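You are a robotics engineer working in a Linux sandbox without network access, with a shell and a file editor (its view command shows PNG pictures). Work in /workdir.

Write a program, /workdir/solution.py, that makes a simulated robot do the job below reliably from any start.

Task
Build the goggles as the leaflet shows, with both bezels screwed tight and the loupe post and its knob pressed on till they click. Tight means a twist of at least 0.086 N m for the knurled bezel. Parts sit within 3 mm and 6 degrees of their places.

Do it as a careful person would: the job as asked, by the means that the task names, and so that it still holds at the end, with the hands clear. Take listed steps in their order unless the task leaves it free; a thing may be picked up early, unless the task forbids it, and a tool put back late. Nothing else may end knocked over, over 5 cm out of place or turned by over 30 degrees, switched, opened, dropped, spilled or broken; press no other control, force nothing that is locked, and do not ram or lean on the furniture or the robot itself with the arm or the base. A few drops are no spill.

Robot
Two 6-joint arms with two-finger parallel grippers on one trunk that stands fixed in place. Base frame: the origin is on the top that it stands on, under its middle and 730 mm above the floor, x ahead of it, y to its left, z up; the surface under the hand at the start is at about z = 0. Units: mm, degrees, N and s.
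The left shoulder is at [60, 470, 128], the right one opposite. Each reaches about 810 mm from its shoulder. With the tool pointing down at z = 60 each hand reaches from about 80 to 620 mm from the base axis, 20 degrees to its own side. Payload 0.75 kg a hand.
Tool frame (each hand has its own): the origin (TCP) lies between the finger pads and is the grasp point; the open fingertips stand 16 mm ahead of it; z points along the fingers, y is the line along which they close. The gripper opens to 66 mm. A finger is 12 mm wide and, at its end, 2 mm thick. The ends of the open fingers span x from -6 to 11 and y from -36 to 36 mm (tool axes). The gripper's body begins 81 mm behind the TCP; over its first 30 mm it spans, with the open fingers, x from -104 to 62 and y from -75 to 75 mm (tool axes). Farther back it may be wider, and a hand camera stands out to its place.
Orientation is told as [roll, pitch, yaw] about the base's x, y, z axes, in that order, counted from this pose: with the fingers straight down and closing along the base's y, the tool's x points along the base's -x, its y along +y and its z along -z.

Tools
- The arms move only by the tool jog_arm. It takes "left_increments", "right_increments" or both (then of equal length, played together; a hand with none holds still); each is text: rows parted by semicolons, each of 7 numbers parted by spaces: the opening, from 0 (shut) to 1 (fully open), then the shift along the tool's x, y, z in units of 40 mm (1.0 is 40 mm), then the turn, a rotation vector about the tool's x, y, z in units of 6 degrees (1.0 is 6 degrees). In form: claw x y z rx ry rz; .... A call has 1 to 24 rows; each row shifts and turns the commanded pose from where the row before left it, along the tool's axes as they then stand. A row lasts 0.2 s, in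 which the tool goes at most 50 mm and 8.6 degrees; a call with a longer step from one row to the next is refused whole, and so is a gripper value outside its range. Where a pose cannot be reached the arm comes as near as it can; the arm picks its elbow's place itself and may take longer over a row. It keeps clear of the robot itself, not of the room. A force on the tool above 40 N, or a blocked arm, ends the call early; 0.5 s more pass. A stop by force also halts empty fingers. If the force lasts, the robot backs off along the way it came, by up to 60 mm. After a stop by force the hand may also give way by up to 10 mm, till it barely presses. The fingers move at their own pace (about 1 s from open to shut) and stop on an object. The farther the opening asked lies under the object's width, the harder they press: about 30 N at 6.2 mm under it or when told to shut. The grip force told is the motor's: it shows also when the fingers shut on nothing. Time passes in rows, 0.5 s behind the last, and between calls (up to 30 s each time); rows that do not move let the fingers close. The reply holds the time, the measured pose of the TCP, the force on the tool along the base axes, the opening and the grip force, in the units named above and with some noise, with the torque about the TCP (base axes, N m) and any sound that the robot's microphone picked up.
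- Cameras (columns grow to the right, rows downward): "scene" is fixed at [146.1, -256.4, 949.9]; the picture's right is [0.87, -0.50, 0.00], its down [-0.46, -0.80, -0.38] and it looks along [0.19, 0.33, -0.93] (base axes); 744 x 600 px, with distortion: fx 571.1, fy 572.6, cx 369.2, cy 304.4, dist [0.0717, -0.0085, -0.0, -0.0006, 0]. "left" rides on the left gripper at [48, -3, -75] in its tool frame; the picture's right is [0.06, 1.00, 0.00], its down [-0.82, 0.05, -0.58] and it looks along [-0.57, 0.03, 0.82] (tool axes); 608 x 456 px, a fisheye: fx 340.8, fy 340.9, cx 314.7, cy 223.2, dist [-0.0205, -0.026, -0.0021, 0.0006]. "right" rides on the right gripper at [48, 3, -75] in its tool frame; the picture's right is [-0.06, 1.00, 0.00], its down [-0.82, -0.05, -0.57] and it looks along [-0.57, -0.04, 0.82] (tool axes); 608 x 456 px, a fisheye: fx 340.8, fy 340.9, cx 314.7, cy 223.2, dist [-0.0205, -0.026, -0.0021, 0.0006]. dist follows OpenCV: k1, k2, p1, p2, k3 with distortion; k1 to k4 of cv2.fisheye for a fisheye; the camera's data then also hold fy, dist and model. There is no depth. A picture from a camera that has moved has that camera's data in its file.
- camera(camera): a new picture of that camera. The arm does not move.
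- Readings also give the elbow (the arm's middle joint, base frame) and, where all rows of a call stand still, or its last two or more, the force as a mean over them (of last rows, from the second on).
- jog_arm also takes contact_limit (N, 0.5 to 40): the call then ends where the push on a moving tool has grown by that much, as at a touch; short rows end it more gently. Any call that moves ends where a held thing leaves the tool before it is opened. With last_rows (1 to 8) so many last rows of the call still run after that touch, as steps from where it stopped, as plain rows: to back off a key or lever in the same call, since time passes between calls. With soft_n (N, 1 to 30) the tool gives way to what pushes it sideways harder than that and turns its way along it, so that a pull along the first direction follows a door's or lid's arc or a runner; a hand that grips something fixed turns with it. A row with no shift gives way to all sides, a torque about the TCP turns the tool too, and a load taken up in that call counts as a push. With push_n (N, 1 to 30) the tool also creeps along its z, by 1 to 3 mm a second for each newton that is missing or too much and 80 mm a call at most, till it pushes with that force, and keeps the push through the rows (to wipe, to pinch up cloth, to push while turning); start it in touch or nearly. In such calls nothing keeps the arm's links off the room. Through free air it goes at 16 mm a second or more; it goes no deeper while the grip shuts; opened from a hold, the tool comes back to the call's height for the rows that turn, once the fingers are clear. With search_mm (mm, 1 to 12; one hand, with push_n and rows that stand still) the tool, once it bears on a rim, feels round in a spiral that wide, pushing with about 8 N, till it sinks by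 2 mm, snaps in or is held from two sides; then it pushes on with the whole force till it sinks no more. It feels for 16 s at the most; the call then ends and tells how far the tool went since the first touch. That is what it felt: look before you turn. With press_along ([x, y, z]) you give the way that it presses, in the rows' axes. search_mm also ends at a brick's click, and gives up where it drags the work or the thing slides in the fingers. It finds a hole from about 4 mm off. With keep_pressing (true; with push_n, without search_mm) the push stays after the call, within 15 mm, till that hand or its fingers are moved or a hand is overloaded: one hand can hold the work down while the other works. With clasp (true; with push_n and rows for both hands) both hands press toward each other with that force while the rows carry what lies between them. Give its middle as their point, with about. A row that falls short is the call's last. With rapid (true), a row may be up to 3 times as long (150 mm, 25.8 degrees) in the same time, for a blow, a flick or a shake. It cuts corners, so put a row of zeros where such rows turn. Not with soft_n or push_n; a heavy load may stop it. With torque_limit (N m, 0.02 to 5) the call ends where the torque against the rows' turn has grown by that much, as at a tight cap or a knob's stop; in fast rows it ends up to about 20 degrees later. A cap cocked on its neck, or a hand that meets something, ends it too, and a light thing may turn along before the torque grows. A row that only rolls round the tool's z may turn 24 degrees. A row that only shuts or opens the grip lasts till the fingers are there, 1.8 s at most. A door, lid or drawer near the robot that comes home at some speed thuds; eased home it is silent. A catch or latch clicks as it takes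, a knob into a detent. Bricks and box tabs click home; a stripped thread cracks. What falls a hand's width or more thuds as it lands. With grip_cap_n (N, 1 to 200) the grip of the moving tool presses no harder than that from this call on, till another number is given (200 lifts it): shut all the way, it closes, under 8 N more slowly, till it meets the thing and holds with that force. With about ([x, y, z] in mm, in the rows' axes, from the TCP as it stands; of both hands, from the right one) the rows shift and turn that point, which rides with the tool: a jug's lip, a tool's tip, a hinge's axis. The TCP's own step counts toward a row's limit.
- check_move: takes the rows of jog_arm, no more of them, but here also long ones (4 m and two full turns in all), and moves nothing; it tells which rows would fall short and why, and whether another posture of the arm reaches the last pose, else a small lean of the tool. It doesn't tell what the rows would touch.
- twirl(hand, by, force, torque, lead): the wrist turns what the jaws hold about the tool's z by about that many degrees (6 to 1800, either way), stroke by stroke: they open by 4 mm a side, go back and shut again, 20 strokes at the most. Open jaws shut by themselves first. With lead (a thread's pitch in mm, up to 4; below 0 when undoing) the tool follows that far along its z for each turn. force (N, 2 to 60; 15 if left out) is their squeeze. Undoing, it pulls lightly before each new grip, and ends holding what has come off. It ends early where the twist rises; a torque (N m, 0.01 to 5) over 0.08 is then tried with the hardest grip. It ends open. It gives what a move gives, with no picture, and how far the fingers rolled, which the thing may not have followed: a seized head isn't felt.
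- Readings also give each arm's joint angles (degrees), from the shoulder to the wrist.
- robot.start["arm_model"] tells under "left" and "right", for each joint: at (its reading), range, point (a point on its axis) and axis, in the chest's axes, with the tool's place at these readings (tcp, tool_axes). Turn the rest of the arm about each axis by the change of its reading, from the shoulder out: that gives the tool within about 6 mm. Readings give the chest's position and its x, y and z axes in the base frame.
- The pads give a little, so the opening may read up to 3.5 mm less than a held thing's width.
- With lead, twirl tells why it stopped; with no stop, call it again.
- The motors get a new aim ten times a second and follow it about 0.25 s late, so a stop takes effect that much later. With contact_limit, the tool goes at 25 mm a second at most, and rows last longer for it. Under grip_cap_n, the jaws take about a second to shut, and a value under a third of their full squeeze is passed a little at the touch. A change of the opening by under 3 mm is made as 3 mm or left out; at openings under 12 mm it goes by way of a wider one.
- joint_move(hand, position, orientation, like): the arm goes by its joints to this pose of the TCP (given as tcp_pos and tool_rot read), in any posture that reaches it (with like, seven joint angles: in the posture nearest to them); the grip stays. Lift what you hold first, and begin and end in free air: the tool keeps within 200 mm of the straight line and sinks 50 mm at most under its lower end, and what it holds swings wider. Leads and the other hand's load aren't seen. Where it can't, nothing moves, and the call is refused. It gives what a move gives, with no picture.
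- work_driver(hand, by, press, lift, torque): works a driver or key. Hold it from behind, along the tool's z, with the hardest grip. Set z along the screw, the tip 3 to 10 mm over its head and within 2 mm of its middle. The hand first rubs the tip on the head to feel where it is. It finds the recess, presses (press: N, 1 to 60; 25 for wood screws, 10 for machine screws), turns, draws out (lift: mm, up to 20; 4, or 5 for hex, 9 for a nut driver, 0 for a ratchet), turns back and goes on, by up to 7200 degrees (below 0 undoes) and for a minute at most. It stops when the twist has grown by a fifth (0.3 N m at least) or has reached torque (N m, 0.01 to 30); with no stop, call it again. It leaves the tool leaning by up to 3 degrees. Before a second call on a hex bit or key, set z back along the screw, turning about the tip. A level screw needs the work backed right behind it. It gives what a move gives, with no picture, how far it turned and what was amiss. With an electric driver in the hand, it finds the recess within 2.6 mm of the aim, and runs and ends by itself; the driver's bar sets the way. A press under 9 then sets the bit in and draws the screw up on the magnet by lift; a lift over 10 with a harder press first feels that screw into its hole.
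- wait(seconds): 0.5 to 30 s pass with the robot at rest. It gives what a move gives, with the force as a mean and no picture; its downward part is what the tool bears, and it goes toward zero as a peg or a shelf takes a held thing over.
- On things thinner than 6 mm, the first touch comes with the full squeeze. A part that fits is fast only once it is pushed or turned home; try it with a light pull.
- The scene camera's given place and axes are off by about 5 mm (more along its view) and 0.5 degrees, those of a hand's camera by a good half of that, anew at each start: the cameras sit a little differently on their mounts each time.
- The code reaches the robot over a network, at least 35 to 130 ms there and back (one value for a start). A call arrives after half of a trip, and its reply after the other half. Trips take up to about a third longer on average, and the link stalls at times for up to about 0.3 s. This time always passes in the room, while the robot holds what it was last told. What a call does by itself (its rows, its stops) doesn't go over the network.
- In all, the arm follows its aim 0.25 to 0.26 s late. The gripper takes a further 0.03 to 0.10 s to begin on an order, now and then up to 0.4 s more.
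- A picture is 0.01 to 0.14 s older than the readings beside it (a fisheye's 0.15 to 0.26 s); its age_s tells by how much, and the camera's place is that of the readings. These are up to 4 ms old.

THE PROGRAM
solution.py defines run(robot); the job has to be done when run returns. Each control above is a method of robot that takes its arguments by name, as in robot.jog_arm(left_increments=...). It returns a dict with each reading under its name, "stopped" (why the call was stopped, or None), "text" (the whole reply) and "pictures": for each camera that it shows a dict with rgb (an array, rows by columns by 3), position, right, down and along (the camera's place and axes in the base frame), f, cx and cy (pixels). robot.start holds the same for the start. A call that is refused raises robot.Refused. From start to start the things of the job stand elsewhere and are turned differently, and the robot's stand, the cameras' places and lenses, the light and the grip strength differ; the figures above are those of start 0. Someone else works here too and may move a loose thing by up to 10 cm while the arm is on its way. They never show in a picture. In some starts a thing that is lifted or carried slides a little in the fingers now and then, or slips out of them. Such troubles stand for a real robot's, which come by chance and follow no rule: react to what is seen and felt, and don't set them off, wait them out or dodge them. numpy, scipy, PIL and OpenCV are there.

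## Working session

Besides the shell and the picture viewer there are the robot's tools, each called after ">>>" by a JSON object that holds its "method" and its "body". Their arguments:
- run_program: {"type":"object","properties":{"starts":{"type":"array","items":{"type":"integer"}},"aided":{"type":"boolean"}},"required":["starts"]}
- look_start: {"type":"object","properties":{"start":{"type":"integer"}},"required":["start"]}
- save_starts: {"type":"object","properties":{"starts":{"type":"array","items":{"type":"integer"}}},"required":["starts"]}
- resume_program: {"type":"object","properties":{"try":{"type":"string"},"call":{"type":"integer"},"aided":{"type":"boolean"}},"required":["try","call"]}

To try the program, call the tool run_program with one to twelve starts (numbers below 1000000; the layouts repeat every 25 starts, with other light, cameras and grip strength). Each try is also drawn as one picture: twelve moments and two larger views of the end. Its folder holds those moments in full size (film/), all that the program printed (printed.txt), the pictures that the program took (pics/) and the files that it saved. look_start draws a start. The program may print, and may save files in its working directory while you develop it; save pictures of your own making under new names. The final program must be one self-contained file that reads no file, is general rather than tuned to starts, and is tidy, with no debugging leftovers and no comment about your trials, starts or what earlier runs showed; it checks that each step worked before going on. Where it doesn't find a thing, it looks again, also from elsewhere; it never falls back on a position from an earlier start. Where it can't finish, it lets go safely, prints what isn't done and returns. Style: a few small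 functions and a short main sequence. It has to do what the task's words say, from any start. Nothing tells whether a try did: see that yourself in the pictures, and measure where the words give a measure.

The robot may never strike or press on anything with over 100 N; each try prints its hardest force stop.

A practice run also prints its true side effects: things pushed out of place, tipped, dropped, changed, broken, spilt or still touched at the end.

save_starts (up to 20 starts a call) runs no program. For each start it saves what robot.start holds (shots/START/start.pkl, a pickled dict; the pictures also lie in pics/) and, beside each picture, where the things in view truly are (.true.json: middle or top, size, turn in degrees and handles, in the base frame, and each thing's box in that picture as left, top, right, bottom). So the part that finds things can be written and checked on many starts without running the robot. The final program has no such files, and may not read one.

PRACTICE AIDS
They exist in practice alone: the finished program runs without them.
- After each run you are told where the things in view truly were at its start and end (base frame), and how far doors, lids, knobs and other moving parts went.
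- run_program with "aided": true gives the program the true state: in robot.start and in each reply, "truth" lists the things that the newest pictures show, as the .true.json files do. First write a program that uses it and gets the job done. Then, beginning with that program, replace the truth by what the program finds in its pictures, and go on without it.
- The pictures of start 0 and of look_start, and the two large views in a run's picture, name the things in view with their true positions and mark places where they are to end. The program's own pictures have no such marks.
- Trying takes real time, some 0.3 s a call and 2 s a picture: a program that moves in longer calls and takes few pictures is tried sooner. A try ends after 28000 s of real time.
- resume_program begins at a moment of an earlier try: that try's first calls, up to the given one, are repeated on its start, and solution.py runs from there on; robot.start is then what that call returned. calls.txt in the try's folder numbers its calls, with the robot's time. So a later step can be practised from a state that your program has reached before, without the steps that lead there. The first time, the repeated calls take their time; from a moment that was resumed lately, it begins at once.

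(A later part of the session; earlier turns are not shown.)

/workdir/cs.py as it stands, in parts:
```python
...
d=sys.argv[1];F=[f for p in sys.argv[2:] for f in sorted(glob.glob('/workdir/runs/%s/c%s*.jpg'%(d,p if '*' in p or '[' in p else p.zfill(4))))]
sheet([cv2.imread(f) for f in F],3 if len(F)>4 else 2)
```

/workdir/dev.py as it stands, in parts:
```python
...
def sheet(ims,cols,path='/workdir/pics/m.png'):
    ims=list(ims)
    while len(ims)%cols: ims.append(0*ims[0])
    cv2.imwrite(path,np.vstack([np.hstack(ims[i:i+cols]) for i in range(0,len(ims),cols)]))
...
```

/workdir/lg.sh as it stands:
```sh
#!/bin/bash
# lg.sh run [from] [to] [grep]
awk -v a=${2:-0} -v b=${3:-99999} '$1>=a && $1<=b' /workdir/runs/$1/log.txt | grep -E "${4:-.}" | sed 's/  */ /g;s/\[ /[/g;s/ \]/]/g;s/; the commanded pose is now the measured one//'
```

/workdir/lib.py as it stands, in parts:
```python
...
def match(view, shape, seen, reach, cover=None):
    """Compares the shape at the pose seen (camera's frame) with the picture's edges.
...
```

>>> {"method": "run_program", "body": {"starts": [2012,2013,2014,2015,2016], "aided": true}}

```text
start 2012: the program ran to its end; ended at 1128 s after 956 calls; force stops 0; side effects: none; picture: runs/046_start2012/film.png
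truly, at the start (base frame, mm): goggle frame middle [325.0, 50.0, 27.0], turned -90.0 degrees; green lens middle [350.0, -165.0, 21.0], turned -90.0 degrees; orange lens middle [415.0, 220.0, 21.0], turned -90.0 degrees; copper cog fret middle [415.0, -110.0, 21.0], turned -90.0 degrees; silver cross fret middle [350.0, 265.0, 21.0], turned -90.0 degrees; large loupe middle [436.0, 65.0, 15.0], turned -70.0 degrees; small loupe middle [467.0, 164.0, 15.0], turned -173.0 degrees; knurled bezel middle [275.0, 225.0, 15.0], turned -90.0 degrees; knurled bezel middle [255.0, -215.0, 15.0], turned -172.0 degrees; loupe post middle [440.0, -35.0, 40.0], turned -90.0 degrees; copper knob middle [509.0, -134.0, 17.0], turned 72.0 degrees; beige project board middle [370.0, 50.0, 10.0], turned -90.0 degrees; goggles leaflet middle [640.0, 38.0, 133.0], turned -90.0 degrees
truly, at the end (base frame, mm): goggle frame middle [318.0, 50.0, 27.0], turned -92.0 degrees; green lens middle [319.0, 89.0, 41.0], turned -70.0 degrees; orange lens middle [317.0, 11.0, 41.0], turned -117.0 degrees; copper cog fret middle [319.0, 89.0, 44.0], turned -90.0 degrees; silver cross fret middle [317.0, 11.0, 44.0], turned -91.0 degrees; large loupe middle [325.0, -4.0, 56.0], turned -62.0 degrees; small loupe middle [356.0, -11.0, 69.0], turned -138.0 degrees; knurled bezel middle [319.0, 89.0, 43.0], turned -116.0 degrees; knurled bezel middle [317.0, 11.0, 43.0], turned 168.0 degrees; loupe post middle [338.0, -28.0, 54.0], turned -84.0 degrees; copper knob middle [338.0, -28.0, 83.0], turned 46.0 degrees
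small loupe: dropped
knob: dropped
The goggles are built.

start 2013: the program ran to its end; ended at 1714 s after 1344 calls; force stops 0; side effects: none; picture: runs/046_start2013/film.png
truly, at the start (base frame, mm): goggle frame middle [325.0, 50.0, 27.0], turned -90.0 degrees; green lens middle [350.0, -165.0, 21.0], turned -90.0 degrees; orange lens middle [415.0, 220.0, 21.0], turned -90.0 degrees; copper cog fret middle [415.0, -110.0, 21.0], turned -90.0 degrees; silver cross fret middle [350.0, 265.0, 21.0], turned -90.0 degrees; large loupe middle [436.0, 65.0, 15.0], turned -70.0 degrees; small loupe middle [497.0, -133.0, 15.0], turned -8.0 degrees; knurled bezel middle [218.0, 236.0, 15.0], turned 1.0 degrees; knurled bezel middle [197.0, -129.0, 13.0], turned -68.0 degrees; loupe post middle [440.0, -35.0, 40.0], turned -90.0 degrees; copper knob middle [500.0, 169.0, 17.0], turned -144.0 degrees; beige project board middle [370.0, 50.0, 10.0], turned -90.0 degrees; goggles leaflet middle [640.0, 50.0, 133.0], turned -90.0 degrees
truly, at the end (base frame, mm): goggle frame middle [333.0, 54.0, 27.0], turned -83.0 degrees; green lens middle [328.0, 93.0, 41.0], turned -101.0 degrees; orange lens middle [338.0, 15.0, 41.0], turned -109.0 degrees; copper cog fret middle [329.0, 93.0, 44.0], turned -83.0 degrees; silver cross fret middle [338.0, 15.0, 44.0], turned -83.0 degrees; large loupe middle [349.0, 2.0, 56.0], turned -55.0 degrees; small loupe middle [380.0, -1.0, 68.0], turned -129.0 degrees; knurled bezel middle [328.0, 93.0, 43.0], turned -9.0 degrees; knurled bezel middle [338.0, 15.0, 43.0], turned 178.0 degrees; loupe post middle [364.0, -20.0, 54.0], turned -79.0 degrees; copper knob middle [405.0, 6.0, 17.0], turned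 -89.0 degrees
large loupe: dropped
small loupe: dropped
small loupe: it is not on its seat
knob: dropped
large loupe: stopped in row 1 (left hand): the held thing left the tool; the commanded pose is now the measured one
the large loupe cannot be fitted
Not done: large loupe, knob

start 2014: the program ran to its end; ended at 1584 s after 1296 calls; force stops 0; side effects: none; picture: runs/046_start2014/film.png
truly, at the start (base frame, mm): goggle frame middle [325.0, 50.0, 27.0], turned -90.0 degrees; green lens middle [350.0, -165.0, 21.0], turned -90.0 degrees; orange lens middle [415.0, 220.0, 21.0], turned -90.0 degrees; copper cog fret middle [415.0, -110.0, 21.0], turned -90.0 degrees; silver cross fret middle [350.0, 265.0, 21.0], turned -90.0 degrees; large loupe middle [436.0, 65.0, 15.0], turned -70.0 degrees; small loupe middle [416.0, 331.0, 15.0], turned 17.0 degrees; knurled bezel middle [221.0, 248.0, 15.0], turned -8.0 degrees; knurled bezel middle [489.0, -128.0, 15.0], turned 98.0 degrees; loupe post middle [440.0, -35.0, 40.0], turned -90.0 degrees; copper knob middle [219.0, -128.0, 17.0], turned -93.0 degrees; beige project board middle [370.0, 50.0, 10.0], turned -90.0 degrees; goggles leaflet middle [645.0, 91.0, 133.0], turned -89.0 degrees
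truly, at the end (base frame, mm): goggle frame middle [326.0, 50.0, 27.0], turned -92.0 degrees; green lens middle [328.0, 89.0, 41.0], turned -79.0 degrees; orange lens middle [325.0, 11.0, 41.0], turned -117.0 degrees; copper cog fret middle [328.0, 89.0, 44.0], turned -92.0 degrees; silver cross fret middle [325.0, 12.0, 44.0], turned -92.0 degrees; large loupe middle [334.0, -4.0, 56.0], turned -64.0 degrees; small loupe middle [363.0, -11.0, 69.0], turned -138.0 degrees; knurled bezel middle [328.0, 89.0, 43.0], turned -29.0 degrees; knurled bezel middle [325.0, 11.0, 43.0], turned 69.0 degrees; loupe post middle [345.0, -28.0, 54.0], turned -86.0 degrees
large loupe: dropped
large loupe: it is not on its seat
small loupe: dropped
small loupe: it is not on its seat
small loupe: it is not well between the fingers
knob: dropped
The goggles are built.

start 2015: the program ran to its end; ended at 3154 s after 2437 calls; force stops 0; side effects: none; picture: runs/046_start2015/film.png
truly, at the start (base frame, mm): goggle frame middle [325.0, 50.0, 27.0], turned -90.0 degrees; green lens middle [350.0, -165.0, 21.0], turned -90.0 degrees; orange lens middle [415.0, 220.0, 21.0], turned -90.0 degrees; copper cog fret middle [415.0, -110.0, 21.0], turned -90.0 degrees; silver cross fret middle [350.0, 265.0, 21.0], turned -90.0 degrees; large loupe middle [436.0, 65.0, 15.0], turned -70.0 degrees; small loupe middle [472.0, 271.0, 15.0], turned 179.0 degrees; knurled bezel middle [275.0, 225.0, 15.0], turned -90.0 degrees; knurled bezel middle [274.0, -215.0, 15.0], turned 69.0 degrees; loupe post middle [440.0, -35.0, 40.0], turned -90.0 degrees; copper knob middle [498.0, 61.0, 17.0], turned 161.0 degrees; beige project board middle [370.0, 50.0, 10.0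], turned -90.0 degrees; goggles leaflet middle [643.0, 44.0, 133.0], turned -90.0 degrees
truly, at the end (base frame, mm): goggle frame middle [321.0, 48.0, 27.0], turned -92.0 degrees; green lens middle [322.0, 87.0, 41.0], turned -80.0 degrees; orange lens middle [320.0, 9.0, 41.0], turned -117.0 degrees; copper cog fret middle [322.0, 87.0, 44.0], turned -92.0 degrees; silver cross fret middle [320.0, 9.0, 44.0], turned -92.0 degrees; large loupe middle [321.0, -6.0, 54.0], turned -83.0 degrees; small loupe middle [358.0, -13.0, 56.0], turned -138.0 degrees; knurled bezel middle [322.0, 87.0, 43.0], turned -112.0 degrees; knurled bezel middle [320.0, 9.0, 43.0], turned 69.0 degrees; loupe post middle [340.0, -29.0, 54.0], turned -82.0 degrees; copper knob middle [498.0, 61.0, 17.0], turned 161.0 degrees
large loupe: dropped
small loupe: dropped
small loupe: it is not on its seat
the small loupe is not to be seen
Not done: small loupe, knob

start 2016: the program ran to its end; ended at 1952 s after 1393 calls; force stops 0; side effects: none; picture: runs/046_start2016/film.png
truly, at the start (base frame, mm): goggle frame middle [325.0, 50.0, 27.0], turned -90.0 degrees; green lens middle [350.0, -165.0, 21.0], turned -90.0 degrees; orange lens middle [415.0, 220.0, 21.0], turned -90.0 degrees; copper cog fret middle [415.0, -110.0, 21.0], turned -90.0 degrees; silver cross fret middle [350.0, 265.0, 21.0], turned -90.0 degrees; large loupe middle [436.0, 65.0, 15.0], turned -70.0 degrees; small loupe middle [422.0, -184.0, 15.0], turned 144.0 degrees; knurled bezel middle [275.0, 225.0, 15.0], turned -90.0 degrees; knurled bezel middle [199.0, -104.0, 14.0], turned -2.0 degrees; loupe post middle [440.0, -35.0, 40.0], turned -90.0 degrees; copper knob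 middle [507.0, 150.0, 17.0], turned 16.0 degrees; beige project board middle [370.0, 50.0, 10.0], turned -90.0 degrees; goggles leaflet middle [641.0, 60.0, 133.0], turned -90.0 degrees
truly, at the end (base frame, mm): goggle frame middle [327.0, 48.0, 27.0], turned -88.0 degrees; green lens middle [325.0, 86.0, 41.0], turned -65.0 degrees; orange lens middle [328.0, 9.0, 41.0], turned -112.0 degrees; copper cog fret middle [325.0, 87.0, 44.0], turned -89.0 degrees; silver cross fret middle [328.0, 9.0, 44.0], turned -89.0 degrees; large loupe middle [336.0, -6.0, 56.0], turned -57.0 degrees; small loupe middle [366.0, 18.0, 19.0], turned 87.0 degrees; knurled bezel middle [325.0, 87.0, 43.0], turned -116.0 degrees; knurled bezel middle [328.0, 9.0, 43.0], turned -122.0 degrees; loupe post middle [351.0, -29.0, 54.0], turned -76.0 degrees; copper knob middle [382.0, 10.0, 17.0], turned -63.0 degrees
cog fret: stopped in row 5 (right hand): the held thing left the tool; the commanded pose is now the measured one
large loupe: dropped
large loupe: it is not on its seat
large loupe: the right hand meets something
large loupe: the right hand meets something
large loupe: the right hand meets something
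small loupe: dropped
knob: dropped
small loupe: it is not on its seat
small loupe: the left hand meets something
the large loupe cannot be fitted
Not done: large loupe, small loupe, knob
```

```bash
cd /workdir; n=$(grep -m1 "== 7" runs/046_start2013/log.txt | cut -d' ' -f1); ./lg.sh 046_start2013 $n 9999 '==|DROP|TROUBLE|INSPECT|PINCH|found|plan|DRAG|LOST|!' | cut -c1-170
```

```text
443 INSPECT loupe post 0.65 thru 0.11 [0.65 0.29 0.45 0.] [0.3 0.57 0.29 -0.17 -0.41]
443 == 7 large loupe t=1464
443 plan large loupe lean 0>0 ('left', 'hold 7', ['yaw -59 tilt 7 side 0', 'yaw -48 tilt 7 side 0']) 0s
465 DROP phase 2 at [383.69 -7.14 118.27]
467 TROUBLE lib.Trouble: dropped
473 == 7 large loupe t=1517
487 found [407.32 43.05 14.98] 0.08 loose [([401.0, 45.0, 15.0], 0)]
487 plan large loupe lean 0>0 ('left', 'hold 7', ['yaw -55 tilt 7 side 0', 'yaw -48 tilt 7 side 0']) 1s
605 INSPECT large loupe 0.72 thru 0.24 [0.22 1.9 2.29 -0.19] [-0.06 0.21 1.9 0.48 -2.24]
605 == 8 small loupe t=1831
605 plan small loupe lean 0>0 ('right', 'hold 0', ['yaw 171 tilt 0 side 0', 'yaw 44 tilt 0 side -0']) 0s
626 DROP phase 3 at [354.31 -25.03 124.46]
627 TROUBLE lib.Trouble: dropped
633 == 7 large loupe t=1892
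642 INSPECT large loupe 0.74 thru 0.21 [0.29 -0.44 1.55 -0.87] [-0.15 0.25 -0.44 -0.71 -1.38]
642 == 8 small loupe t=1906
652 TROUBLE lib.Trouble: it is not on its seat
658 == 8 small loupe t=1931
672 found [383.18 -43.93 13.33] 175.17 loose [([378.0, -42.0, 12.0], 172)]
672 plan small loupe lean 175>0 None 0s
672 plan small loupe lean 175>0 None 1s
672 plan small loupe lean 175>12 None 1s
672 plan small loupe lean 175>24 None 1s
672 plan small loupe lean 175>36 None 1s
672 plan small loupe lean 175>50 None 1s
672 plan small loupe lean 175>70 None 1s
672 plan small loupe lean 175>80 ('right', 'hold 140', ['yaw 87 tilt 36 side 3', 'yaw -156 tilt -60 side 0']) 1s
703 == 7 large loupe t=2071
713 INSPECT large loupe 0.73 thru 0.26 [0.14 1.06 2.11 -0.89] [-0.08 0.11 1.06 -0.93 -1.89]
713 == 8 small loupe t=2088
728 found [213.62 36.02 15.1] 0.05 loose [([208.0, 36.0, 15.0], 0)]
728 plan small loupe lean 0>0 ('right', 'hold 0', ['yaw 63 tilt 0 side 0', 'yaw 81 tilt 0 side -0']) 2s
774 INSPECT small loupe 0.63 thru 0.16 [0.42 1.93 2.79 0.59] [-0.33 -0.26 1.93 -0.8 -2.67]
774 == 7 large loupe t=2237
784 INSPECT large loupe 0.71 thru 0.29 [0.23 0.91 2.31 -1.28] [-0.23 0.06 0.91 -0.79 -2.17]
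784 == 9 knob t=2256
784 plan knob lean 0>0 ('left', 'hold 7', ['yaw 1 tilt 7 side 0', 'yaw -60 tilt 7 side -0']) 0s
803 DROP phase 2 at [351.72 -29.03 118.7]
805 TROUBLE lib.Trouble: dropped
811 == 7 large loupe t=2311
821 INSPECT large loupe 0.66 thru 0.25 [0.26 -0.23 1.69 -0.79] [-0.1 0.24 -0.23 0.63 1.57]
821 == 8 small loupe t=2328
831 INSPECT small loupe 0.72 thru 0.1 [0.13 1.52 2.27 0.86] [-0.13 0.02 1.52 -0.8 -2.12]
831 == 9 knob t=2345
840 INSPECT knob 0.34 thru 0.36 [0.74 3.13 0.8 0.] [0.48 0.56 3.13 0.49 0.63]
880 INSPECT knob 0.37 thru 0.38 [1.33 2.04 1.41 0.] [1.02 0.86 2.04 -1.4 -0.13]
880 == 7 large loupe t=2517
889 INSPECT large loupe 0.72 thru 0.27 [0.44 0.25 2.2 -2.63] [-0.31 0.31 0.25 0.19 -2.19]
889 PINCH [-0. 0.01 42.8] -60.0 66 33.2
913 INSPECT large loupe 0.68 thru 0.25 [0.35 1.84 2.63 -0.42] [-0.07 0.34 1.84 -1.52 -2.14]
913 == 8 small loupe t=2581
924 INSPECT small loupe 0.74 thru 0.14 [0.32 1.64 2.69 -0.29] [-0.32 0.01 1.64 -0.54 -2.63]
924 == 9 knob t=2604
933 INSPECT knob 0.34 thru 0.35 [0.79 3.26 0.69 0.] [0.52 0.59 3.26 -0.65 0.21]
973 INSPECT knob 0.37 thru 0.38 [0.79 3.41 1.94 0.] [0.64 0.46 3.41 -1.02 -1.64]
973 == 7 large loupe t=2780
982 INSPECT large loupe 0.7 thru 0.21 [0.41 -0.16 2.17 -3.27] [-0.37 0.17 -0.16 0.6 -2.09]
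982 PINCH [-0. 0.01 42.8] -60.0 66 33.2
1002 INSPECT large loupe 0.71 thru 0.19 [0.24 0.81 1.47 5.4] [0.24 -0.03 0.81 1.18 -0.87]
1002 PINCH [-0. 0.01 42.8] -60.0 66 33.2
1013 ! left stopped in row 1 (left hand): the held thing left the tool None []
1013 TROUBLE lib.Trouble: stopped in row 1 (left hand): the held thing left the tool
1019 == 7 large loupe t=2872
1030 INSPECT large loupe 0.71 thru 0.25 [0.18 1.63 2.51 3.5] [-0.04 0.17 1.63 -0.83 -2.37]
1030 PINCH [-0. 0.01 42.8] -60.0 66 33.2
1051 INSPECT large loupe 0.66 thru 0.19 [0.25 2.13 3.08 5.76] [0.2 0.15 2.13 2.09 -2.26]
1051 PINCH [-0. 0.01 42.8] -60.0 66 33.2
1091 INSPECT large loupe 0.71 thru 0.23 [0.15 0.51 0.43 -0.01] [0.14 0.03 0.51 0.38 -0.2]
1091 == 8 small loupe t=2998
1102 INSPECT small loupe 0.72 thru 0.19 [0.3 1.59 2.49 0.25] [-0.24 -0.18 1.59 -0.78 -2.37]
1102 == 9 knob t=3019
1111 INSPECT knob 0.39 thru 0.38 [0.59 3.71 0.75 0.] [0.24 0.53 3.71 0.18 -0.73]
1151 INSPECT knob 0.34 thru 0.34 [0.55 4.37 1.51 0.] [0.1 0.54 4.37 -0.87 -1.24]
1151 == 7 large loupe t=3191
1160 INSPECT large loupe 0.64 thru 0.2 [0.25 0.02 1.18 -1.25] [-0.18 0.16 0.02 -1.11 0.4]
1160 == 8 small loupe t=3206
1170 INSPECT small loupe 0.69 thru 0.16 [0.16 1.23 2.02 -2.58] [-0.08 -0.14 1.23 -0.46 -1.97]
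1170 PINCH [53.11 -6.99 54.8] -135.0 66 23.2
1213 INSPECT small loupe 0.75 thru 0.12 [0.45 2.02 3.46 0.17] [-0.45 -0.01 2.02 1.18 -3.25]
1213 == 7 large loupe t=3288
1223 INSPECT large loupe 0.64 thru 0.26 [0.3 1.2 3.85 -0.84] [-0.26 0.16 1.2 2.81 -2.64]
1223 == 9 knob t=3306
1232 INSPECT knob 0.32 thru 0.36 [1.21 1.18 1.11 0.] [0.93 0.77 1.18 0.21 1.09]
1271 INSPECT knob 0.39 thru 0.39 [1.13 2.48 1.17 0.] [0.76 0.84 2.48 -0.81 -0.84]
1271 == 7 large loupe t=3481
1280 INSPECT large loupe 0.68 thru 0.25 [0.31 1.17 2.36 -2.37] [-0.08 0.29 1.17 -1.7 -1.64]
1280 == 8 small loupe t=3498
1290 INSPECT small loupe 0.67 thru 0.09 [0.09 1.92 2.37 -3.19] [-0.05 -0.08 1.92 -0.4 -2.33]
1290 PINCH [53.11 -6.99 54.8] -135.0 66 23.2
1337 INSPECT small loupe 0.77 thru 0.09 [0.27 1.89 2.5 -0.36] [-0.27 0.04 1.89 0.71 -2.39]
```

```bash
cd /workdir; n=$(grep -m1 "== 7" runs/046_start2016/log.txt | cut -d' ' -f1); ./lg.sh 046_start2016 $n 9999 '==|DROP|TROUBLE|INSPECT|PINCH|found|plan|DRAG|LOST|!' | cut -c1-170; echo; n=$(grep -m1 "== 7" runs/046_start2015/log.txt | cut -d' ' -f1); ./lg.sh 046_start2015 $n 9999 '==|DROP|TROUBLE|INSPECT|PINCH|found|plan|DRAG|LOST|!' | cut -c1-170; grep -h -E "refus|out of reach, app|held down" runs/046*/log.txt | cut -c1-150
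```

```text
485 INSPECT loupe post 0.64 thru 0.13 [0.53 0.52 0.2 0.] [0.04 0.53 0.52 -0.11 -0.17]
485 == 7 large loupe t=1539
485 plan large loupe lean 0>0 ('left', 'hold 7', ['yaw -58 tilt 7 side 0', 'yaw -48 tilt 7 side -0']) 0s
508 DROP phase 2 at [340.02 -27.01 120.43]
510 TROUBLE lib.Trouble: dropped
516 == 7 large loupe t=1596
526 TROUBLE lib.Trouble: it is not on its seat
532 == 7 large loupe t=1621
607 found [384.72 24.86 11.36] 172.45 loose [([391.0, 27.0, 12.0], 173)]
607 plan large loupe lean 172>0 None 0s
607 plan large loupe lean 172>0 None 1s
607 plan large loupe lean 172>12 None 1s
607 plan large loupe lean 172>24 None 1s
607 plan large loupe lean 172>36 None 1s
607 plan large loupe lean 172>50 None 1s
607 plan large loupe lean 172>70 None 1s
607 plan large loupe lean 172>80 ('right', 'hold 140', ['yaw 71 tilt 33 side 3', 'yaw -156 tilt -60 side 0']) 1s
615 TROUBLE lib.Trouble: the right hand meets something
621 == 7 large loupe t=1892
636 found [384.94 24.78 11.19] 172.41 loose [([391.0, 27.0, 12.0], 173)]
636 plan large loupe lean 172>0 None 0s
636 plan large loupe lean 172>0 None 1s
636 plan large loupe lean 172>12 None 1s
636 plan large loupe lean 172>24 None 1s
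636 plan large loupe lean 172>36 None 1s
636 plan large loupe lean 172>50 None 1s
636 plan large loupe lean 172>70 None 1s
636 plan large loupe lean 172>80 ('right', 'hold 140', ['yaw 71 tilt 33 side 2', 'yaw -156 tilt -60 side 0']) 1s
643 TROUBLE lib.Trouble: the right hand meets something
649 == 7 large loupe t=1993
664 found [384.99 24.8 10.9] 172.49 loose [([391.0, 27.0, 12.0], 173)]
664 plan large loupe lean 172>0 None 0s
664 plan large loupe lean 172>0 None 1s
664 plan large loupe lean 172>12 None 1s
664 plan large loupe lean 172>24 None 1s
664 plan large loupe lean 172>36 None 1s
664 plan large loupe lean 172>50 None 1s
664 plan large loupe lean 172>70 None 1s
664 plan large loupe lean 172>80 ('right', 'hold 140', ['yaw 71 tilt 33 side 2', 'yaw -156 tilt -60 side 0']) 1s
664 DRAG large loupe [31.82 31.82 0.]
675 == 7 large loupe t=2095
689 found [403.26 44.91 11.02] 172.49 loose [([409.0, 47.0, 12.0], 173)]
689 plan large loupe lean 172>0 None 0s
689 plan large loupe lean 172>0 None 1s
689 plan large loupe lean 172>12 None 1s
689 plan large loupe lean 172>24 None 1s
689 plan large loupe lean 172>36 None 1s
689 plan large loupe lean 172>50 None 1s
689 plan large loupe lean 172>70 None 1s
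689 plan large loupe lean 172>80 ('right', 'hold 140', ['yaw 71 tilt 33 side 2', 'yaw -156 tilt -60 side 0']) 1s
712 TROUBLE lib.Trouble: the right hand meets something
718 == 7 large loupe t=2224
733 found [403.09 44.65 11.04] 172.57 loose [([409.0, 47.0, 12.0], 173)]
733 plan large loupe lean 173>0 None 0s
733 plan large loupe lean 173>0 None 1s
733 plan large loupe lean 173>12 None 1s
733 plan large loupe lean 173>24 None 1s
733 plan large loupe lean 173>36 None 1s
733 plan large loupe lean 173>50 None 1s
733 plan large loupe lean 173>70 None 1s
733 plan large loupe lean 173>80 ('right', 'hold 140', ['yaw 71 tilt 33 side 2', 'yaw -156 tilt -60 side 0']) 1s
783 == 7 large loupe t=2385
798 found [193.41 34.6 14.05] 14.52 loose [([199.0, 36.0, 14.0], 15)]
798 plan large loupe lean 15>0 ('left', 'hold 7', ['yaw -166 tilt -7 side 2', 'yaw -72 tilt 7 side -0']) 1s
840 INSPECT large loupe 0.71 thru 0.21 [0.32 1.31 2. -0.06] [0.09 0.3 1.31 -0.4 -1.96]
840 == 8 small loupe t=2544
840 plan small loupe lean 4>0 ('right', 'hold 0', ['yaw 11 tilt 1 side -3', 'yaw 94 tilt 0 side 0']) 1s
864 DROP phase 3 at [343.37 -28.19 108.66]
865 TROUBLE lib.Trouble: dropped
871 == 7 large loupe t=2602
881 INSPECT large loupe 0.71 thru 0.32 [0.38 0.12 1.14 -0.09] [-0.16 0.35 0.12 -0.19 -1.12]
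881 == 8 small loupe t=2617
891 INSPECT small loupe 0.46 thru 0.15 [0.68 4.11 2.25 -0.02] [-0.09 -0.67 4.11 -0.17 -2.24]
891 == 9 knob t=2634
891 plan knob lean 0>0 ('left', 'hold 7', ['yaw -72 tilt 7 side 0', 'yaw -59 tilt 7 side -0']) 0s
914 DROP phase 3 at [343.4 -30.53 111.54]
915 TROUBLE lib.Trouble: dropped
921 == 7 large loupe t=2695
931 INSPECT large loupe 0.69 thru 0.35 [0.33 1.04 1.69 -0.11] [-0.13 0.3 1.04 -0.34 -1.65]
931 == 8 small loupe t=2713
941 INSPECT small loupe 0.52 thru 0.14 [0.24 2.1 1.58 -0.09] [-0.15 -0.18 2.1 0.48 -1.51]
941 == 9 knob t=2729
950 INSPECT knob 0.41 thru 0.09 [1.24 4.13 0.52 0.] [-0.34 1.19 4.13 0.38 -0.35]
991 INSPECT knob 0.33 thru 0.41 [0.45 -5.21 1.34 0.] [-0.05 0.44 -5.21 1.32 -0.23]
991 == 7 large loupe t=2917
1001 INSPECT large loupe 0.71 thru 0.27 [0.23 1.36 2.32 -3.8] [0.03 0.23 1.36 -0.24 -2.31]
1001 PINCH [-0. 0.01 42.8] -60.0 66 33.2
1023 INSPECT large loupe 0.75 thru 0.24 [0.26 1.13 1.87 7.02] [0.26 0.02 1.13 1.14 -1.48]
1023 PINCH [-0. 0.01 42.8] -60.0 66 33.2
1062 INSPECT large loupe 0.78 thru 0.26 [0.31 0.71 1.3 1.15] [0.31 -0.05 0.71 0.64 -1.13]
1062 == 8 small loupe t=3032
1073 INSPECT small loupe 0.38 thru 0.5 [0.36 1.41 1.64 76.04] [-0.28 -0.23 1.41 1.5 -0.94]
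1073 PINCH [53.11 -6.99 54.8] -135.0 66 23.2
1091 INSPECT small loupe 0.45 thru 0.46 [0.99 -1.78 1.28 75.05] [0.3 -0.94 -1.78 1.36 -0.21]
1091 PINCH [53.11 -6.99 54.8] -135.0 66 23.2
1115 INSPECT small loupe 0.42 thru 0.41 [0.61 -1.13 0.52 75.22] [0.35 -0.5 -1.13 -0.18 -0.53]
1115 PINCH [53.11 -6.99 54.8] -135.0 66 23.2
1133 INSPECT small loupe 0.43 thru 0.45 [1.03 -2.21 0.66 74.71] [0.33 -0.97 -2.21 0.69 -0.13]
1133 PINCH [53.11 -6.99 54.8] -135.0 66 23.2
1176 INSPECT small loupe 0.45 thru 0.39 [0.35 0.31 1.99 75.49] [0. -0.35 0.31 2.06 -0.58]
1176 == 7 large loupe t=3208
1186 INSPECT large loupe 0.71 thru 0.27 [0.29 1.05 1.81 1.33] [-0.09 0.27 1.05 0.5 -1.73]
1186 == 8 small loupe t=3225
1196 TROUBLE lib.Trouble: it is not on its seat
1202 == 8 small loupe t=3255
1365 found [360.94 16.34 18.5] 87.3 loose [([367.0, 18.0, 19.0], 90)]
1365 plan small loupe lean 87>0 None 0s
1365 plan small loupe lean 87>0 None 1s
1365 plan small loupe lean 87>12 ('left', 'hold 70', ['yaw -2 tilt -17 side -1', 'yaw 6 tilt 58 side 1']) 1s
1378 TROUBLE lib.Trouble: the left hand meets something

432 INSPECT loupe post 0.59 thru 0.09 [0.2 1.34 0.2 0.] [0.07 0.18 1.34 0.2 -0.04]
432 == 7 large loupe t=1410
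432 plan large loupe lean 0>0 ('left', 'hold 7', ['yaw -58 tilt 7 side -0', 'yaw -50 tilt 7 side -0']) 1s
472 DROP phase 3 at [339.34 -28.28 110.69]
473 TROUBLE lib.Trouble: dropped
479 == 7 large loupe t=1488
490 INSPECT large loupe 0.47 thru 0.48 [0.59 1.89 0.61 4.11] [-0.28 0.52 1.89 0.59 -0.16]
490 PINCH [-0. 0.01 42.8] -60.0 66 33.2
522 INSPECT large loupe 0.37 thru 0.41 [0.83 -0. 1.43 1.03] [-0.48 0.67 -0. 0.99 -1.02]
522 == 8 small loupe t=1556
522 plan small loupe lean 0>0 ('left', 'hold 7', ['yaw -73 tilt 7 side 0', 'yaw -29 tilt 7 side 0']) 1s
540 DROP phase 2 at [398.06 138.57 123.12]
542 TROUBLE lib.Trouble: dropped
548 == 7 large loupe t=1600
558 INSPECT large loupe 0.48 thru 0.43 [0.2 3.01 0.9 3.43] [-0.11 0.17 3.01 0.5 -0.75]
558 PINCH [-0. 0.01 42.8] -60.0 66 33.2
609 INSPECT large loupe 0.36 thru 0.46 [0.74 2.06 1.32 3.27] [-0.73 0.12 2.06 -1.21 -0.52]
609 PINCH [-0. 0.01 42.8] -60.0 66 33.2
637 INSPECT large loupe 0.37 thru 0.44 [0.62 0.55 1.71 -2.72] [-0.36 0.5 0.55 0.55 -1.62]
637 PINCH [-0. 0.01 42.8] -60.0 66 33.2
664 INSPECT large loupe 0.38 thru 0.46 [1.02 0.66 0.73 4.01] [-0.82 0.61 0.66 -0.28 -0.68]
664 PINCH [-0. 0.01 42.8] -60.0 66 33.2
712 INSPECT large loupe 0.4 thru 0.37 [0.45 -0.55 1.83 5.2] [-0.43 0.11 -0.55 -0.85 -1.62]
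712 == 7 large loupe t=1823
723 INSPECT large loupe 0.43 thru 0.45 [0.63 0.17 2.02 4.59] [-0.51 0.38 0.17 1.75 -1.]
723 PINCH [-0. 0.01 42.8] -60.0 66 33.2
748 INSPECT large loupe 0.46 thru 0.4 [1.09 -1.11 1.4 1.54] [-0.83 0.71 -1.11 0.37 -1.35]
748 == 8 small loupe t=1889
762 found [432.35 180.91 15.23] 0.07 loose [([433.0, 180.0, 15.0], 0)]
762 plan small loupe lean 0>0 ('left', 'hold 7', ['yaw -70 tilt 7 side 0', 'yaw -41 tilt 7 side 0']) 1s
809 INSPECT small loupe 0.36 thru 0.2 [0.31 -0.44 4.32 2.66] [0.09 0.3 -0.44 1.16 -4.16]
809 PINCH [53.11 -6.99 54.8] -135.0 66 23.2
841 INSPECT small loupe 0.39 thru 0.33 [0.68 -2.64 2.13 -138.85] [-0.17 -0.66 -2.64 -2.71 0.47]
841 PINCH [53.11 -6.99 54.8] -135.0 66 23.2
870 INSPECT small loupe 0.41 thru 0.45 [0.7 -3.09 2.39 71.71] [-0.32 -0.62 -3.09 1.61 1.98]
870 PINCH [53.11 -6.99 54.8] -135.0 66 23.2
905 INSPECT small loupe 0.39 thru 0.27 [0.4 -4.89 1.1 -141.84] [-0.02 -0.4 -4.89 -0.94 -1.09]
905 PINCH [53.11 -6.99 54.8] -135.0 66 23.2
957 INSPECT small loupe 0.41 thru 0.43 [0.72 -1.77 2.9 -138.12] [-0.38 -0.61 -1.77 -3.3 1.78]
957 == 7 large loupe t=2229
967 INSPECT large loupe 0.52 thru 0.27 [0.22 3.02 0.96 3.6] [-0.04 0.21 3.02 -0.47 -0.84]
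967 PINCH [-0. 0.01 42.8] -60.0 66 33.2
995 INSPECT large loupe 0.43 thru 0.29 [0.47 1.14 1.91 0.39] [-0.42 0.22 1.14 -1.37 -1.32]
995 == 8 small loupe t=2292
1006 INSPECT small loupe 0.34 thru 0.39 [0.49 1.33 1.43 76.69] [-0.46 0.17 1.33 1.33 -0.78]
1006 PINCH [53.11 -6.99 54.8] -135.0 66 23.2
1030 INSPECT small loupe 0.4 thru 0.35 [0.46 -1.8 2.63 -141.09] [-0.27 -0.38 -1.8 -3.16 1.33]
1030 PINCH [53.11 -6.99 54.8] -135.0 66 23.2
1058 INSPECT small loupe 0.35 thru 0.43 [0.57 -2.96 1.78 71.13] [0.12 -0.56 -2.96 1.08 1.56]
1058 PINCH [53.11 -6.99 54.8] -135.0 66 23.2
1094 INSPECT small loupe 0.43 thru 0.32 [0.64 -3.52 2.38 -141.86] [-0.5 -0.41 -3.52 -3.06 0.6]
1094 PINCH [53.11 -6.99 54.8] -135.0 66 23.2
1128 INSPECT small loupe 0.41 thru 0.47 [0.56 -3.43 3.01 68.62] [-0.41 -0.38 -3.43 1.86 2.6]
1128 == 7 large loupe t=2477
1138 INSPECT large loupe 0.51 thru 0.27 [0.32 2.55 1.74 4.03] [-0.15 0.29 2.55 -1.06 1.38]
1138 PINCH [-0. 0.01 42.8] -60.0 66 33.2
1185 INSPECT large loupe 0.46 thru 0.29 [0.46 0.92 2.79 3.87] [-0.43 0.14 0.92 -2.72 -0.62]
1185 PINCH [-0. 0.01 42.8] -60.0 66 33.2
1219 INSPECT large loupe 0.45 thru 0.32 [0.61 1.32 1.27 3.25] [-0.56 -0.25 1.32 -1.2 -0.42]
1219 PINCH [-0. 0.01 42.8] -60.0 66 33.2
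1261 INSPECT large loupe 0.47 thru 0.24 [0.9 1.8 2.33 -0.08] [-0.89 -0.17 1.8 0.38 -2.3]
1261 == 8 small loupe t=2653
1272 INSPECT small loupe 0.34 thru 0.41 [0.47 1.4 2.6 84.45] [-0.46 -0.07 1.4 2.73 -0.83]
1272 PINCH [53.11 -6.99 54.8] -135.0 66 23.2
1308 INSPECT small loupe 0.43 thru 0.37 [0.51 -5.15 1.3 -141.99] [-0.31 -0.41 -5.15 -1.7 -0.05]
1308 PINCH [53.11 -6.99 54.8] -135.0 66 23.2
1327 INSPECT small loupe 0.4 thru 0.31 [0.56 0.49 2.27 -137.96] [-0.29 -0.48 0.49 -2.39 1.71]
1327 PINCH [53.11 -6.99 54.8] -135.0 66 23.2
1351 INSPECT small loupe 0.41 thru 0.31 [0.66 -4.52 1.02 -139.09] [-0.33 -0.57 -4.52 -1.3 -0.17]
1351 PINCH [53.11 -6.99 54.8] -135.0 66 23.2
1382 INSPECT small loupe 0.43 thru 0.35 [0.6 -0.79 3.31 -141.03] [-0.37 -0.48 -0.79 -3.71 2.22]
1382 == 7 large loupe t=2829
1391 INSPECT large loupe 0.51 thru 0.27 [0.29 2.1 2.99 3.69] [-0.28 -0.06 2.1 -2.87 0.84]
1391 PINCH [-0. 0.01 42.8] -60.0 66 33.2
1424 INSPECT large loupe 0.47 thru 0.29 [0.65 1.62 1.42 -0.6] [-0.61 -0.22 1.62 -0.34 -1.37]
1424 == 8 small loupe t=2892
1435 INSPECT small loupe 0.33 thru 0.42 [0.4 0.71 1.39 85.17] [-0.36 0.18 0.71 1.1 -1.07]
1435 PINCH [53.11 -6.99 54.8] -135.0 66 23.2
1464 INSPECT small loupe 0.45 thru 0.28 [0.55 -5.32 0.97 -141.68] [-0.36 -0.42 -5.32 -1.27 -0.02]
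1464 PINCH [53.11 -6.99 54.8] -135.0 66 23.2
1496 INSPECT small loupe 0.41 thru 0.29 [0.43 -5.56 0.43 -141.61] [-0.08 -0.43 -5.56 -0.48 -0.3]
1496 PINCH [53.11 -6.99 54.8] -135.0 66 23.2
1516 INSPECT small loupe 0.45 thru 0.28 [0.53 -6.23 0.73 -141.97] [-0.35 -0.4 -6.23 -0.16 -0.95]
1516 PINCH [53.11 -6.99 54.8] -135.0 66 23.2
1553 INSPECT small loupe 0.42 thru 0.27 [0.33 -5.44 3.1 -141.62] [-0.33 -0.02 -5.44 -1.26 3.86]
1553 == 7 large loupe t=3075
1563 INSPECT large loupe 0.55 thru 0.38 [0.85 2.83 1.3 1.09] [-0.51 0.67 2.83 1.28 -0.21]
1563 == 8 small loupe t=3092
1573 INSPECT small loupe 0.3 thru 0.48 [0.49 -0.86 0.26 84.92] [-0.44 0.21 -0.86 -0.26 0.1]
1573 PINCH [53.11 -6.99 54.8] -135.0 66 23.2
1596 INSPECT small loupe 0.39 thru 0.47 [0.73 -3.93 1.54 67.45] [0.24 -0.69 -3.93 -1.3 0.98]
1596 PINCH [53.11 -6.99 54.8] -135.0 66 23.2
1617 INSPECT small loupe 0.4 thru 0.37 [0.44 -4.81 0.91 -138.42] [0.21 -0.39 -4.81 0.45 -1.09]
1617 PINCH [53.11 -6.99 54.8] -135.0 66 23.2
1640 INSPECT small loupe 0.41 thru 0.39 [0.39 -4.48 0.23 -141.2] [0.25 -0.29 -4.48 -0. 0.3]
1640 PINCH [53.11 -6.99 54.8] -135.0 66 23.2
1668 INSPECT small loupe 0.41 thru 0.34 [0.59 -5.15 0.78 -140.72] [0.27 -0.52 -5.15 -0.39 -0.94]
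1668 == 7 large loupe t=3251
1678 INSPECT large loupe 0.54 thru 0.36 [0.63 2.87 0.88 -0.02] [-0.63 -0.01 2.87 0.84 -0.25]
1678 == 8 small loupe t=3268
1688 INSPECT small loupe 0.31 thru 0.46 [0.3 0.66 0.84 76.06] [-0.27 0.13 0.66 0.75 -0.5]
1688 PINCH [53.11 -6.99 54.8] -135.0 66 23.2
1710 INSPECT small loupe 0.4 thru 0.37 [0.46 -5.05 2.43 -139.69] [-0.46 0.04 -5.05 -0.68 3.08]
1710 PINCH [53.11 -6.99 54.8] -135.0 66 23.2
1734 INSPECT small loupe 0.36 thru 0.43 [0.82 -2.23 2.94 72.13] [-0. -0.82 -2.23 0.29 3.13]
1734 PINCH [53.11 -6.99 54.8] -135.0 66 23.2
1768 INSPECT small loupe 0.41 thru 0.29 [0.23 -5.64 0.71 -141.62] [0.01 -0.23 -5.64 -0.81 -0.47]
1768 PINCH [53.11 -6.99 54.8] -135.0 66 23.2
1788 INSPECT small loupe 0.43 thru 0.43 [0.48 -3.87 3.68 -141.95] [-0.43 -0.2 -3.87 -2.69 4.]
1788 == 7 large loupe t=3440
1798 INSPECT large loupe 0.57 thru 0.35 [0.77 3.14 2.48 1.53] [-0.51 0.58 3.14 1.62 1.87]
1798 == 8 small loupe t=3457
1808 INSPECT small loupe 0.37 thru 0.41 [0.5 -7.02 3.35 71.31] [-0.35 -0.36 -7.02 -1.52 3.24]
1808 PINCH [53.11 -6.99 54.8] -135.0 66 23.2
1834 INSPECT small loupe 0.4 thru 0.33 [0.19 -5.43 3.4 -141.25] [-0.18 -0.01 -5.43 0.93 4.35]
1834 PINCH [53.11 -6.99 54.8] -135.0 66 23.2
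1859 INSPECT small loupe 0.46 thru 0.36 [0.41 -5.81 3.41 -142.31] [-0.41 0.06 -5.81 -0.03 4.48]
1859 PINCH [53.11 -6.99 54.8] -135.0 66 23.2
1885 INSPECT small loupe 0.38 thru 0.34 [0.19 -4.23 2.52 -141.32] [-0.12 0.15 -4.23 -0.72 3.22]
1885 PINCH [53.11 -6.99 54.8] -135.0 66 23.2
1914 INSPECT small loupe 0.41 thru 0.31 [0.41 -5.02 3.21 -142.07] [-0.38 0.13 -5.02 -0.21 4.21]
1914 == 7 large loupe t=3626
1924 INSPECT large loupe 0.53 thru 0.37 [0.72 2.81 0.76 0.85] [-0.44 0.57 2.81 0.76 -0.05]
1924 == 8 small loupe t=3644
1934 TROUBLE lib.Trouble: it is not on its seat
1940 == 8 small loupe t=3670
```

```bash
cd /workdir; python - <<'P'
import re,glob,collections,numpy as np
D=collections.defaultdict(list)
for f in sorted(glob.glob('runs/0[34][0-9]_*/log.txt')):
    r=f.split('/')[1]
    if int(r[:3])<33: continue
    for l in open(f):
        m=re.match(r'(\d+)\s+INSPECT ([a-z ]+?) ([\d.]+) (?:thru ([\d.]+) )?\[(.*?)\]',l)
        if m: D[m[2].split()[-1] if 'loupe' not in m[2] else m[2]].append((r,int(m[1]),float(m[3]),float(m[4] or 'nan'),[float(x) for x in m[5].split()]))
bad=lambda r,n,k: (r=='046_start2015' and 'loupe' in k and k!='loupe post') or (r=='046_start2013' and k=='knob') or (r=='046_start2016' and (k=='knob' or k=='small loupe'))
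for k,v in D.items():
    g=[x for x in v if not bad(x[0],x[1],k)];b=[x for x in v if bad(x[0],x[1],k)]
    s=np.array([x[2] for x in g]);t=np.array([x[3] for x in g])
    print(k,len(g),'score',np.percentile(s,[0,5,25,50,100]).round(2),'thru',np.nanpercentile(t,[0,50,90,100]).round(2),'diff',np.nanpercentile(s-t,[0,10,50]).round(2))
    print('   low:',[(x[0][:3]+'/'+x[0][9:],x[1],x[2],x[3]) for x in sorted(g,key=lambda x:x[2])[:(12 if k=='knob' else 5)]])
    if b: print('   BAD',len(b),'score',np.percentile([x[2] for x in b],[0,50,90,100]).round(2),'thru',np.percentile([x[3] for x in b],[0,50,100]).round(2))
print([(x[0][:3]+'/'+x[0][9:],x[2],x[3],x[4][1]) for x in D['knob'] if x[3]==x[3]])
P
python cs.py 046_start2015 '0490_sits*' '0809_sits*' '0967_sits*' 2>&1 | tail -1; cat cs.py; ls runs/046_start2015 | grep -E "c0(48|49|80|96)" ; ls runs/046_start2016 | grep -E "c0(88|89|93|94|95|98|99)"; ls runs/046_start2014 | tail -30 | tr '\n' ' '
```

```text
lens 161 score [0.49 0.67 0.76 0.79 0.88] thru [0.09 0.18 0.3  0.37] diff [0.35 0.46 0.58]
   low: [('041/3005', 95, 0.49, 0.13), ('041/3006', 87, 0.5, 0.14), ('041/3003', 95, 0.59, 0.13), ('041/3003', 160, 0.59, 0.24), ('041/3004', 210, 0.59, 0.22)]
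fret 109 score [0.61 0.69 0.74 0.77 0.83] thru [0.12 0.21 0.29 0.44] diff [0.35 0.48 0.57]
   low: [('036/36', 181, 0.61, nan), ('036/17', 245, 0.67, nan), ('035/22', 225, 0.68, nan), ('038/2001', 215, 0.68, 0.14), ('041/3005', 206, 0.68, 0.19)]
bezel 149 score [0.6  0.64 0.67 0.69 0.76] thru [0.12 0.16 0.19 0.22] diff [0.44 0.49 0.53]
   low: [('046/2014', 384, 0.6, 0.12), ('034/14', 392, 0.61, nan), ('035/29', 374, 0.62, nan), ('034/2', 419, 0.63, nan), ('035/17', 423, 0.63, nan)]
loupe post 41 score [0.56 0.56 0.6  0.63 0.73] thru [0.08 0.1  0.13 0.14] diff [0.43 0.48 0.54]
   low: [('035/19', 487, 0.56, nan), ('035/26', 616, 0.56, nan), ('036/17', 526, 0.56, nan), ('038/2004', 835, 0.56, 0.13), ('046/2014', 436, 0.58, 0.11)]
large loupe 144 score [0.34 0.59 0.68 0.71 0.81] thru [0.17 0.24 0.3  0.46] diff [-0.12  0.39  0.46]
   low: [('046/2014', 472, 0.34, 0.46), ('036/17', 841, 0.54, nan), ('035/26', 794, 0.56, nan), ('036/17', 748, 0.56, nan), ('036/17', 624, 0.58, nan)]
   BAD 21 score [0.36 0.47 0.54 0.57] thru [0.24 0.37 0.48]
small loupe 130 score [0.34 0.37 0.44 0.65 0.8 ] thru [0.03 0.14 0.39 0.5 ] diff [-0.15 -0.01  0.37]
   low: [('046/2014', 760, 0.34, 0.49), ('038/2004', 1966, 0.35, 0.38), ('038/2004', 2248, 0.35, 0.37), ('046/2014', 611, 0.35, 0.5), ('038/2004', 1535, 0.36, 0.38)]
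   BAD 42 score [0.3  0.41 0.45 0.52] thru [0.14 0.37 0.5 ]
knob 55 score [0.43 0.47 0.53 0.57 0.67] thru [0.14 0.19 0.2  0.21] diff [0.26 0.3  0.37]
   low: [('046/2014', 1270, 0.43, 0.17), ('034/2', 600, 0.45, nan), ('046/2014', 1233, 0.46, 0.16), ('035/17', 1187, 0.47, nan), ('034/2', 637, 0.48, nan), ('036/17', 832, 0.49, nan), ('033/8', 575, 0.5, nan), ('036/36', 609, 0.51, nan), ('034/12', 548, 0.52, nan), ('034/2', 645, 0.52, nan), ('035/19', 627, 0.52, nan), ('035/29', 699, 0.52, nan)]
   BAD 10 score [0.32 0.36 0.39 0.41] thru [0.09 0.37 0.41]
[('038/2002', 0.6, 0.14, 1.75), ('038/2002', 0.55, 0.17, -0.65), ('038/2003', 0.53, 0.2, 2.37), ('038/2003', 0.56, 0.19, 2.53), ('043/2008', 0.61, 0.19, 2.49), ('043/2008', 0.57, 0.2, 0.57), ('043/2009', 0.53, 0.19, 1.87), ('043/2009', 0.58, 0.19, 0.39), ('046/2012', 0.55, 0.16, 1.93), ('046/2012', 0.53, 0.21, 1.35), ('046/2013', 0.34, 0.36, 3.13), ('046/2013', 0.37, 0.38, 2.04), ('046/2013', 0.34, 0.35, 3.26), ('046/2013', 0.37, 0.38, 3.41), ('046/2013', 0.39, 0.38, 3.71), ('046/2013', 0.34, 0.34, 4.37), ('046/2013', 0.32, 0.36, 1.18), ('046/2013', 0.39, 0.39, 2.48), ('046/2014', 0.46, 0.16, 0.85), ('046/2014', 0.43, 0.17, 0.08), ('046/2016', 0.41, 0.09, 4.13), ('046/2016', 0.33, 0.41, -5.21)]
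import sys,glob,cv2
sys.path.insert(0,'/workdir')
from dev import sheet
d=sys.argv[1];F=[f for p in sys.argv[2:] for f in sorted(glob.glob('/workdir/runs/%s/c%s*.jpg'%(d,p if '*' in p or '[' in p else p.zfill(4))))]
sheet([cv2.imread(f) for f in F],3 if len(F)>4 else 2)
c0487_see.jpg
c0487_sits.jpg
c0490_see.jpg
c0490_sits.jpg
c0497_see.jpg
c0806_see.jpg
c0806_sits.jpg
c0809_see.jpg
c0809_sits.jpg
c0964_see.jpg
c0964_sits.jpg
c0967_see.jpg
c0967_sits.jpg
c0881_see.jpg
c0881_sits.jpg
c0888_see.jpg
c0888_sits.jpg
c0891_see.jpg
c0891_sits.jpg
c0898_see.jpg
c0931_see.jpg
c0931_sits.jpg
c0938_see.jpg
c0938_sits.jpg
c0941_see.jpg
c0941_sits.jpg
c0947_see.jpg
c0947_sits.jpg
c0950_see.jpg
c0950_sits.jpg
c0988_see.jpg
c0988_sits.jpg
c0991_see.jpg
c0991_sits.jpg
c0998_see.jpg
c0998_sits.jpg
state0090.pkl state0133.pkl state0177.pkl state0213.pkl state0294.pkl state0384.pkl state0436.pkl state0462.pkl state0507.pkl state0563.pkl state0591.pkl state0601.pkl state0741.pkl state0750.pkl state0903.pkl state0913.pkl state0929.pkl state0964.pkl state0974.pkl state1032.pkl state1043.pkl state1090.pkl state1101.pkl state1169.pkl state1178.pkl state1205.pkl state1214.pkl state1224.pkl state1270.pkl state1279.pkl 
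```

```bash
cd /workdir; python - <<'P'
import glob,cv2
from dev import sheet
F=['046_start2015/c0487','046_start2015/c0490','046_start2015/c0967','046_start2016/c0888','046_start2016/c0938','046_start2016/c0947','046_start2016/c0950','046_start2016/c0991','046_start2014/c1270']
sheet([cv2.imread('runs/%s_sits.jpg'%f) for f in F],3)
P
python - <<'P'
import re,glob,collections,numpy as np
v=[]
for f in sorted(glob.glob('/workdir/runs/0[34][0-9]_*/log.txt')):
    r=f.split('/')[3]
    if int(r[:3])<33 or r in('038_start2004','046_start2015','046_start2016'): continue
    for l in open(f):
        m=re.match(r'(\d+)\s+INSPECT small loupe ([\d.]+) (?:thru ([\d.]+) )?\[(.*?)\]',l)
        if m: v.append((float(m[2]),m[3],r[:3]+'/'+r[9:],m[1],m[4].split()[-1]))
print(sorted(v)[:25],len(v))
P
./lg.sh 046_start2014 455 765 '==|DROP|TROUBLE|INSPECT|PINCH|found' | cut -c1-120
```

```text
456 TROUBLE lib.Trouble: dropped
462 == 7 large loupe t=1482
472 INSPECT large loupe 0.34 thru 0.46 [0.37 0.63 2.43 -4.73] [-0.23 0.29 0.63 -1.91 -1.5]
472 PINCH [-0. 0.01 42.8] -60.0 66 33.2
501 TROUBLE lib.Trouble: it is not on its seat
507 == 7 large loupe t=1556
521 found [328.72 -4.52 70.91] 37.42 loose [([333.0, -6.0, 70.0], 38)]
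563 INSPECT large loupe 0.65 thru 0.24 [0.04 1.97 2.33 -0.82] [-0.02 -0.03 1.97 -0.83 -2.18]
563 == 8 small loupe t=1729
584 DROP phase 3 at [340.69 -29.95 121.86]
585 TROUBLE lib.Trouble: dropped
591 == 7 large loupe t=1784
601 INSPECT large loupe 0.73 thru 0.22 [0.44 -0.11 1.31 -0.71] [-0.2 0.39 -0.11 -0.32 -1.27]
601 == 8 small loupe t=1802
611 INSPECT small loupe 0.35 thru 0.5 [0.53 1.25 1.22 84.83] [-0.32 -0.42 1.25 -1.29 0.34]
611 PINCH [53.11 -6.99 54.8] -135.0 66 23.2
649 INSPECT small loupe 0.41 thru 0.43 [0.93 -3.07 0.72 71.43] [0.19 -0.91 -3.07 -0.77 -0.05]
649 PINCH [53.11 -6.99 54.8] -135.0 66 23.2
680 INSPECT small loupe 0.46 thru 0.2 [1.03 -2.02 2.55 108.94] [0.17 -1.01 -2.02 0.5 2.94]
680 PINCH [53.11 -6.99 54.8] -135.0 66 23.2
719 INSPECT small loupe 0.43 thru 0.39 [1.19 -3.16 0.18 75.23] [0.18 -1.18 -3.16 0.05 0.19]
719 PINCH [53.11 -6.99 54.8] -135.0 66 23.2
741 INSPECT small loupe 0.46 thru 0.14 [0.95 -2.05 2.32 108.52] [0.31 -0.89 -2.05 -1.29 2.38]
741 == 7 large loupe t=2000
750 INSPECT large loupe 0.73 thru 0.26 [0.45 0.48 1.49 -0.47] [-0.14 0.43 0.48 -0.57 -1.37]
750 == 8 small loupe t=2016
760 INSPECT small loupe 0.34 thru 0.49 [0.57 -0.07 1.18 85.31] [-0.52 -0.23 -0.07 -0.73 -1.07]
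760 PINCH [53.11 -6.99 54.8] -135.0 66 23.2Traceback (most recent call last):
  File "<stdin>", line 9, in <module>
TypeError: '<' not supported between instances of 'str' and 'NoneType'
```

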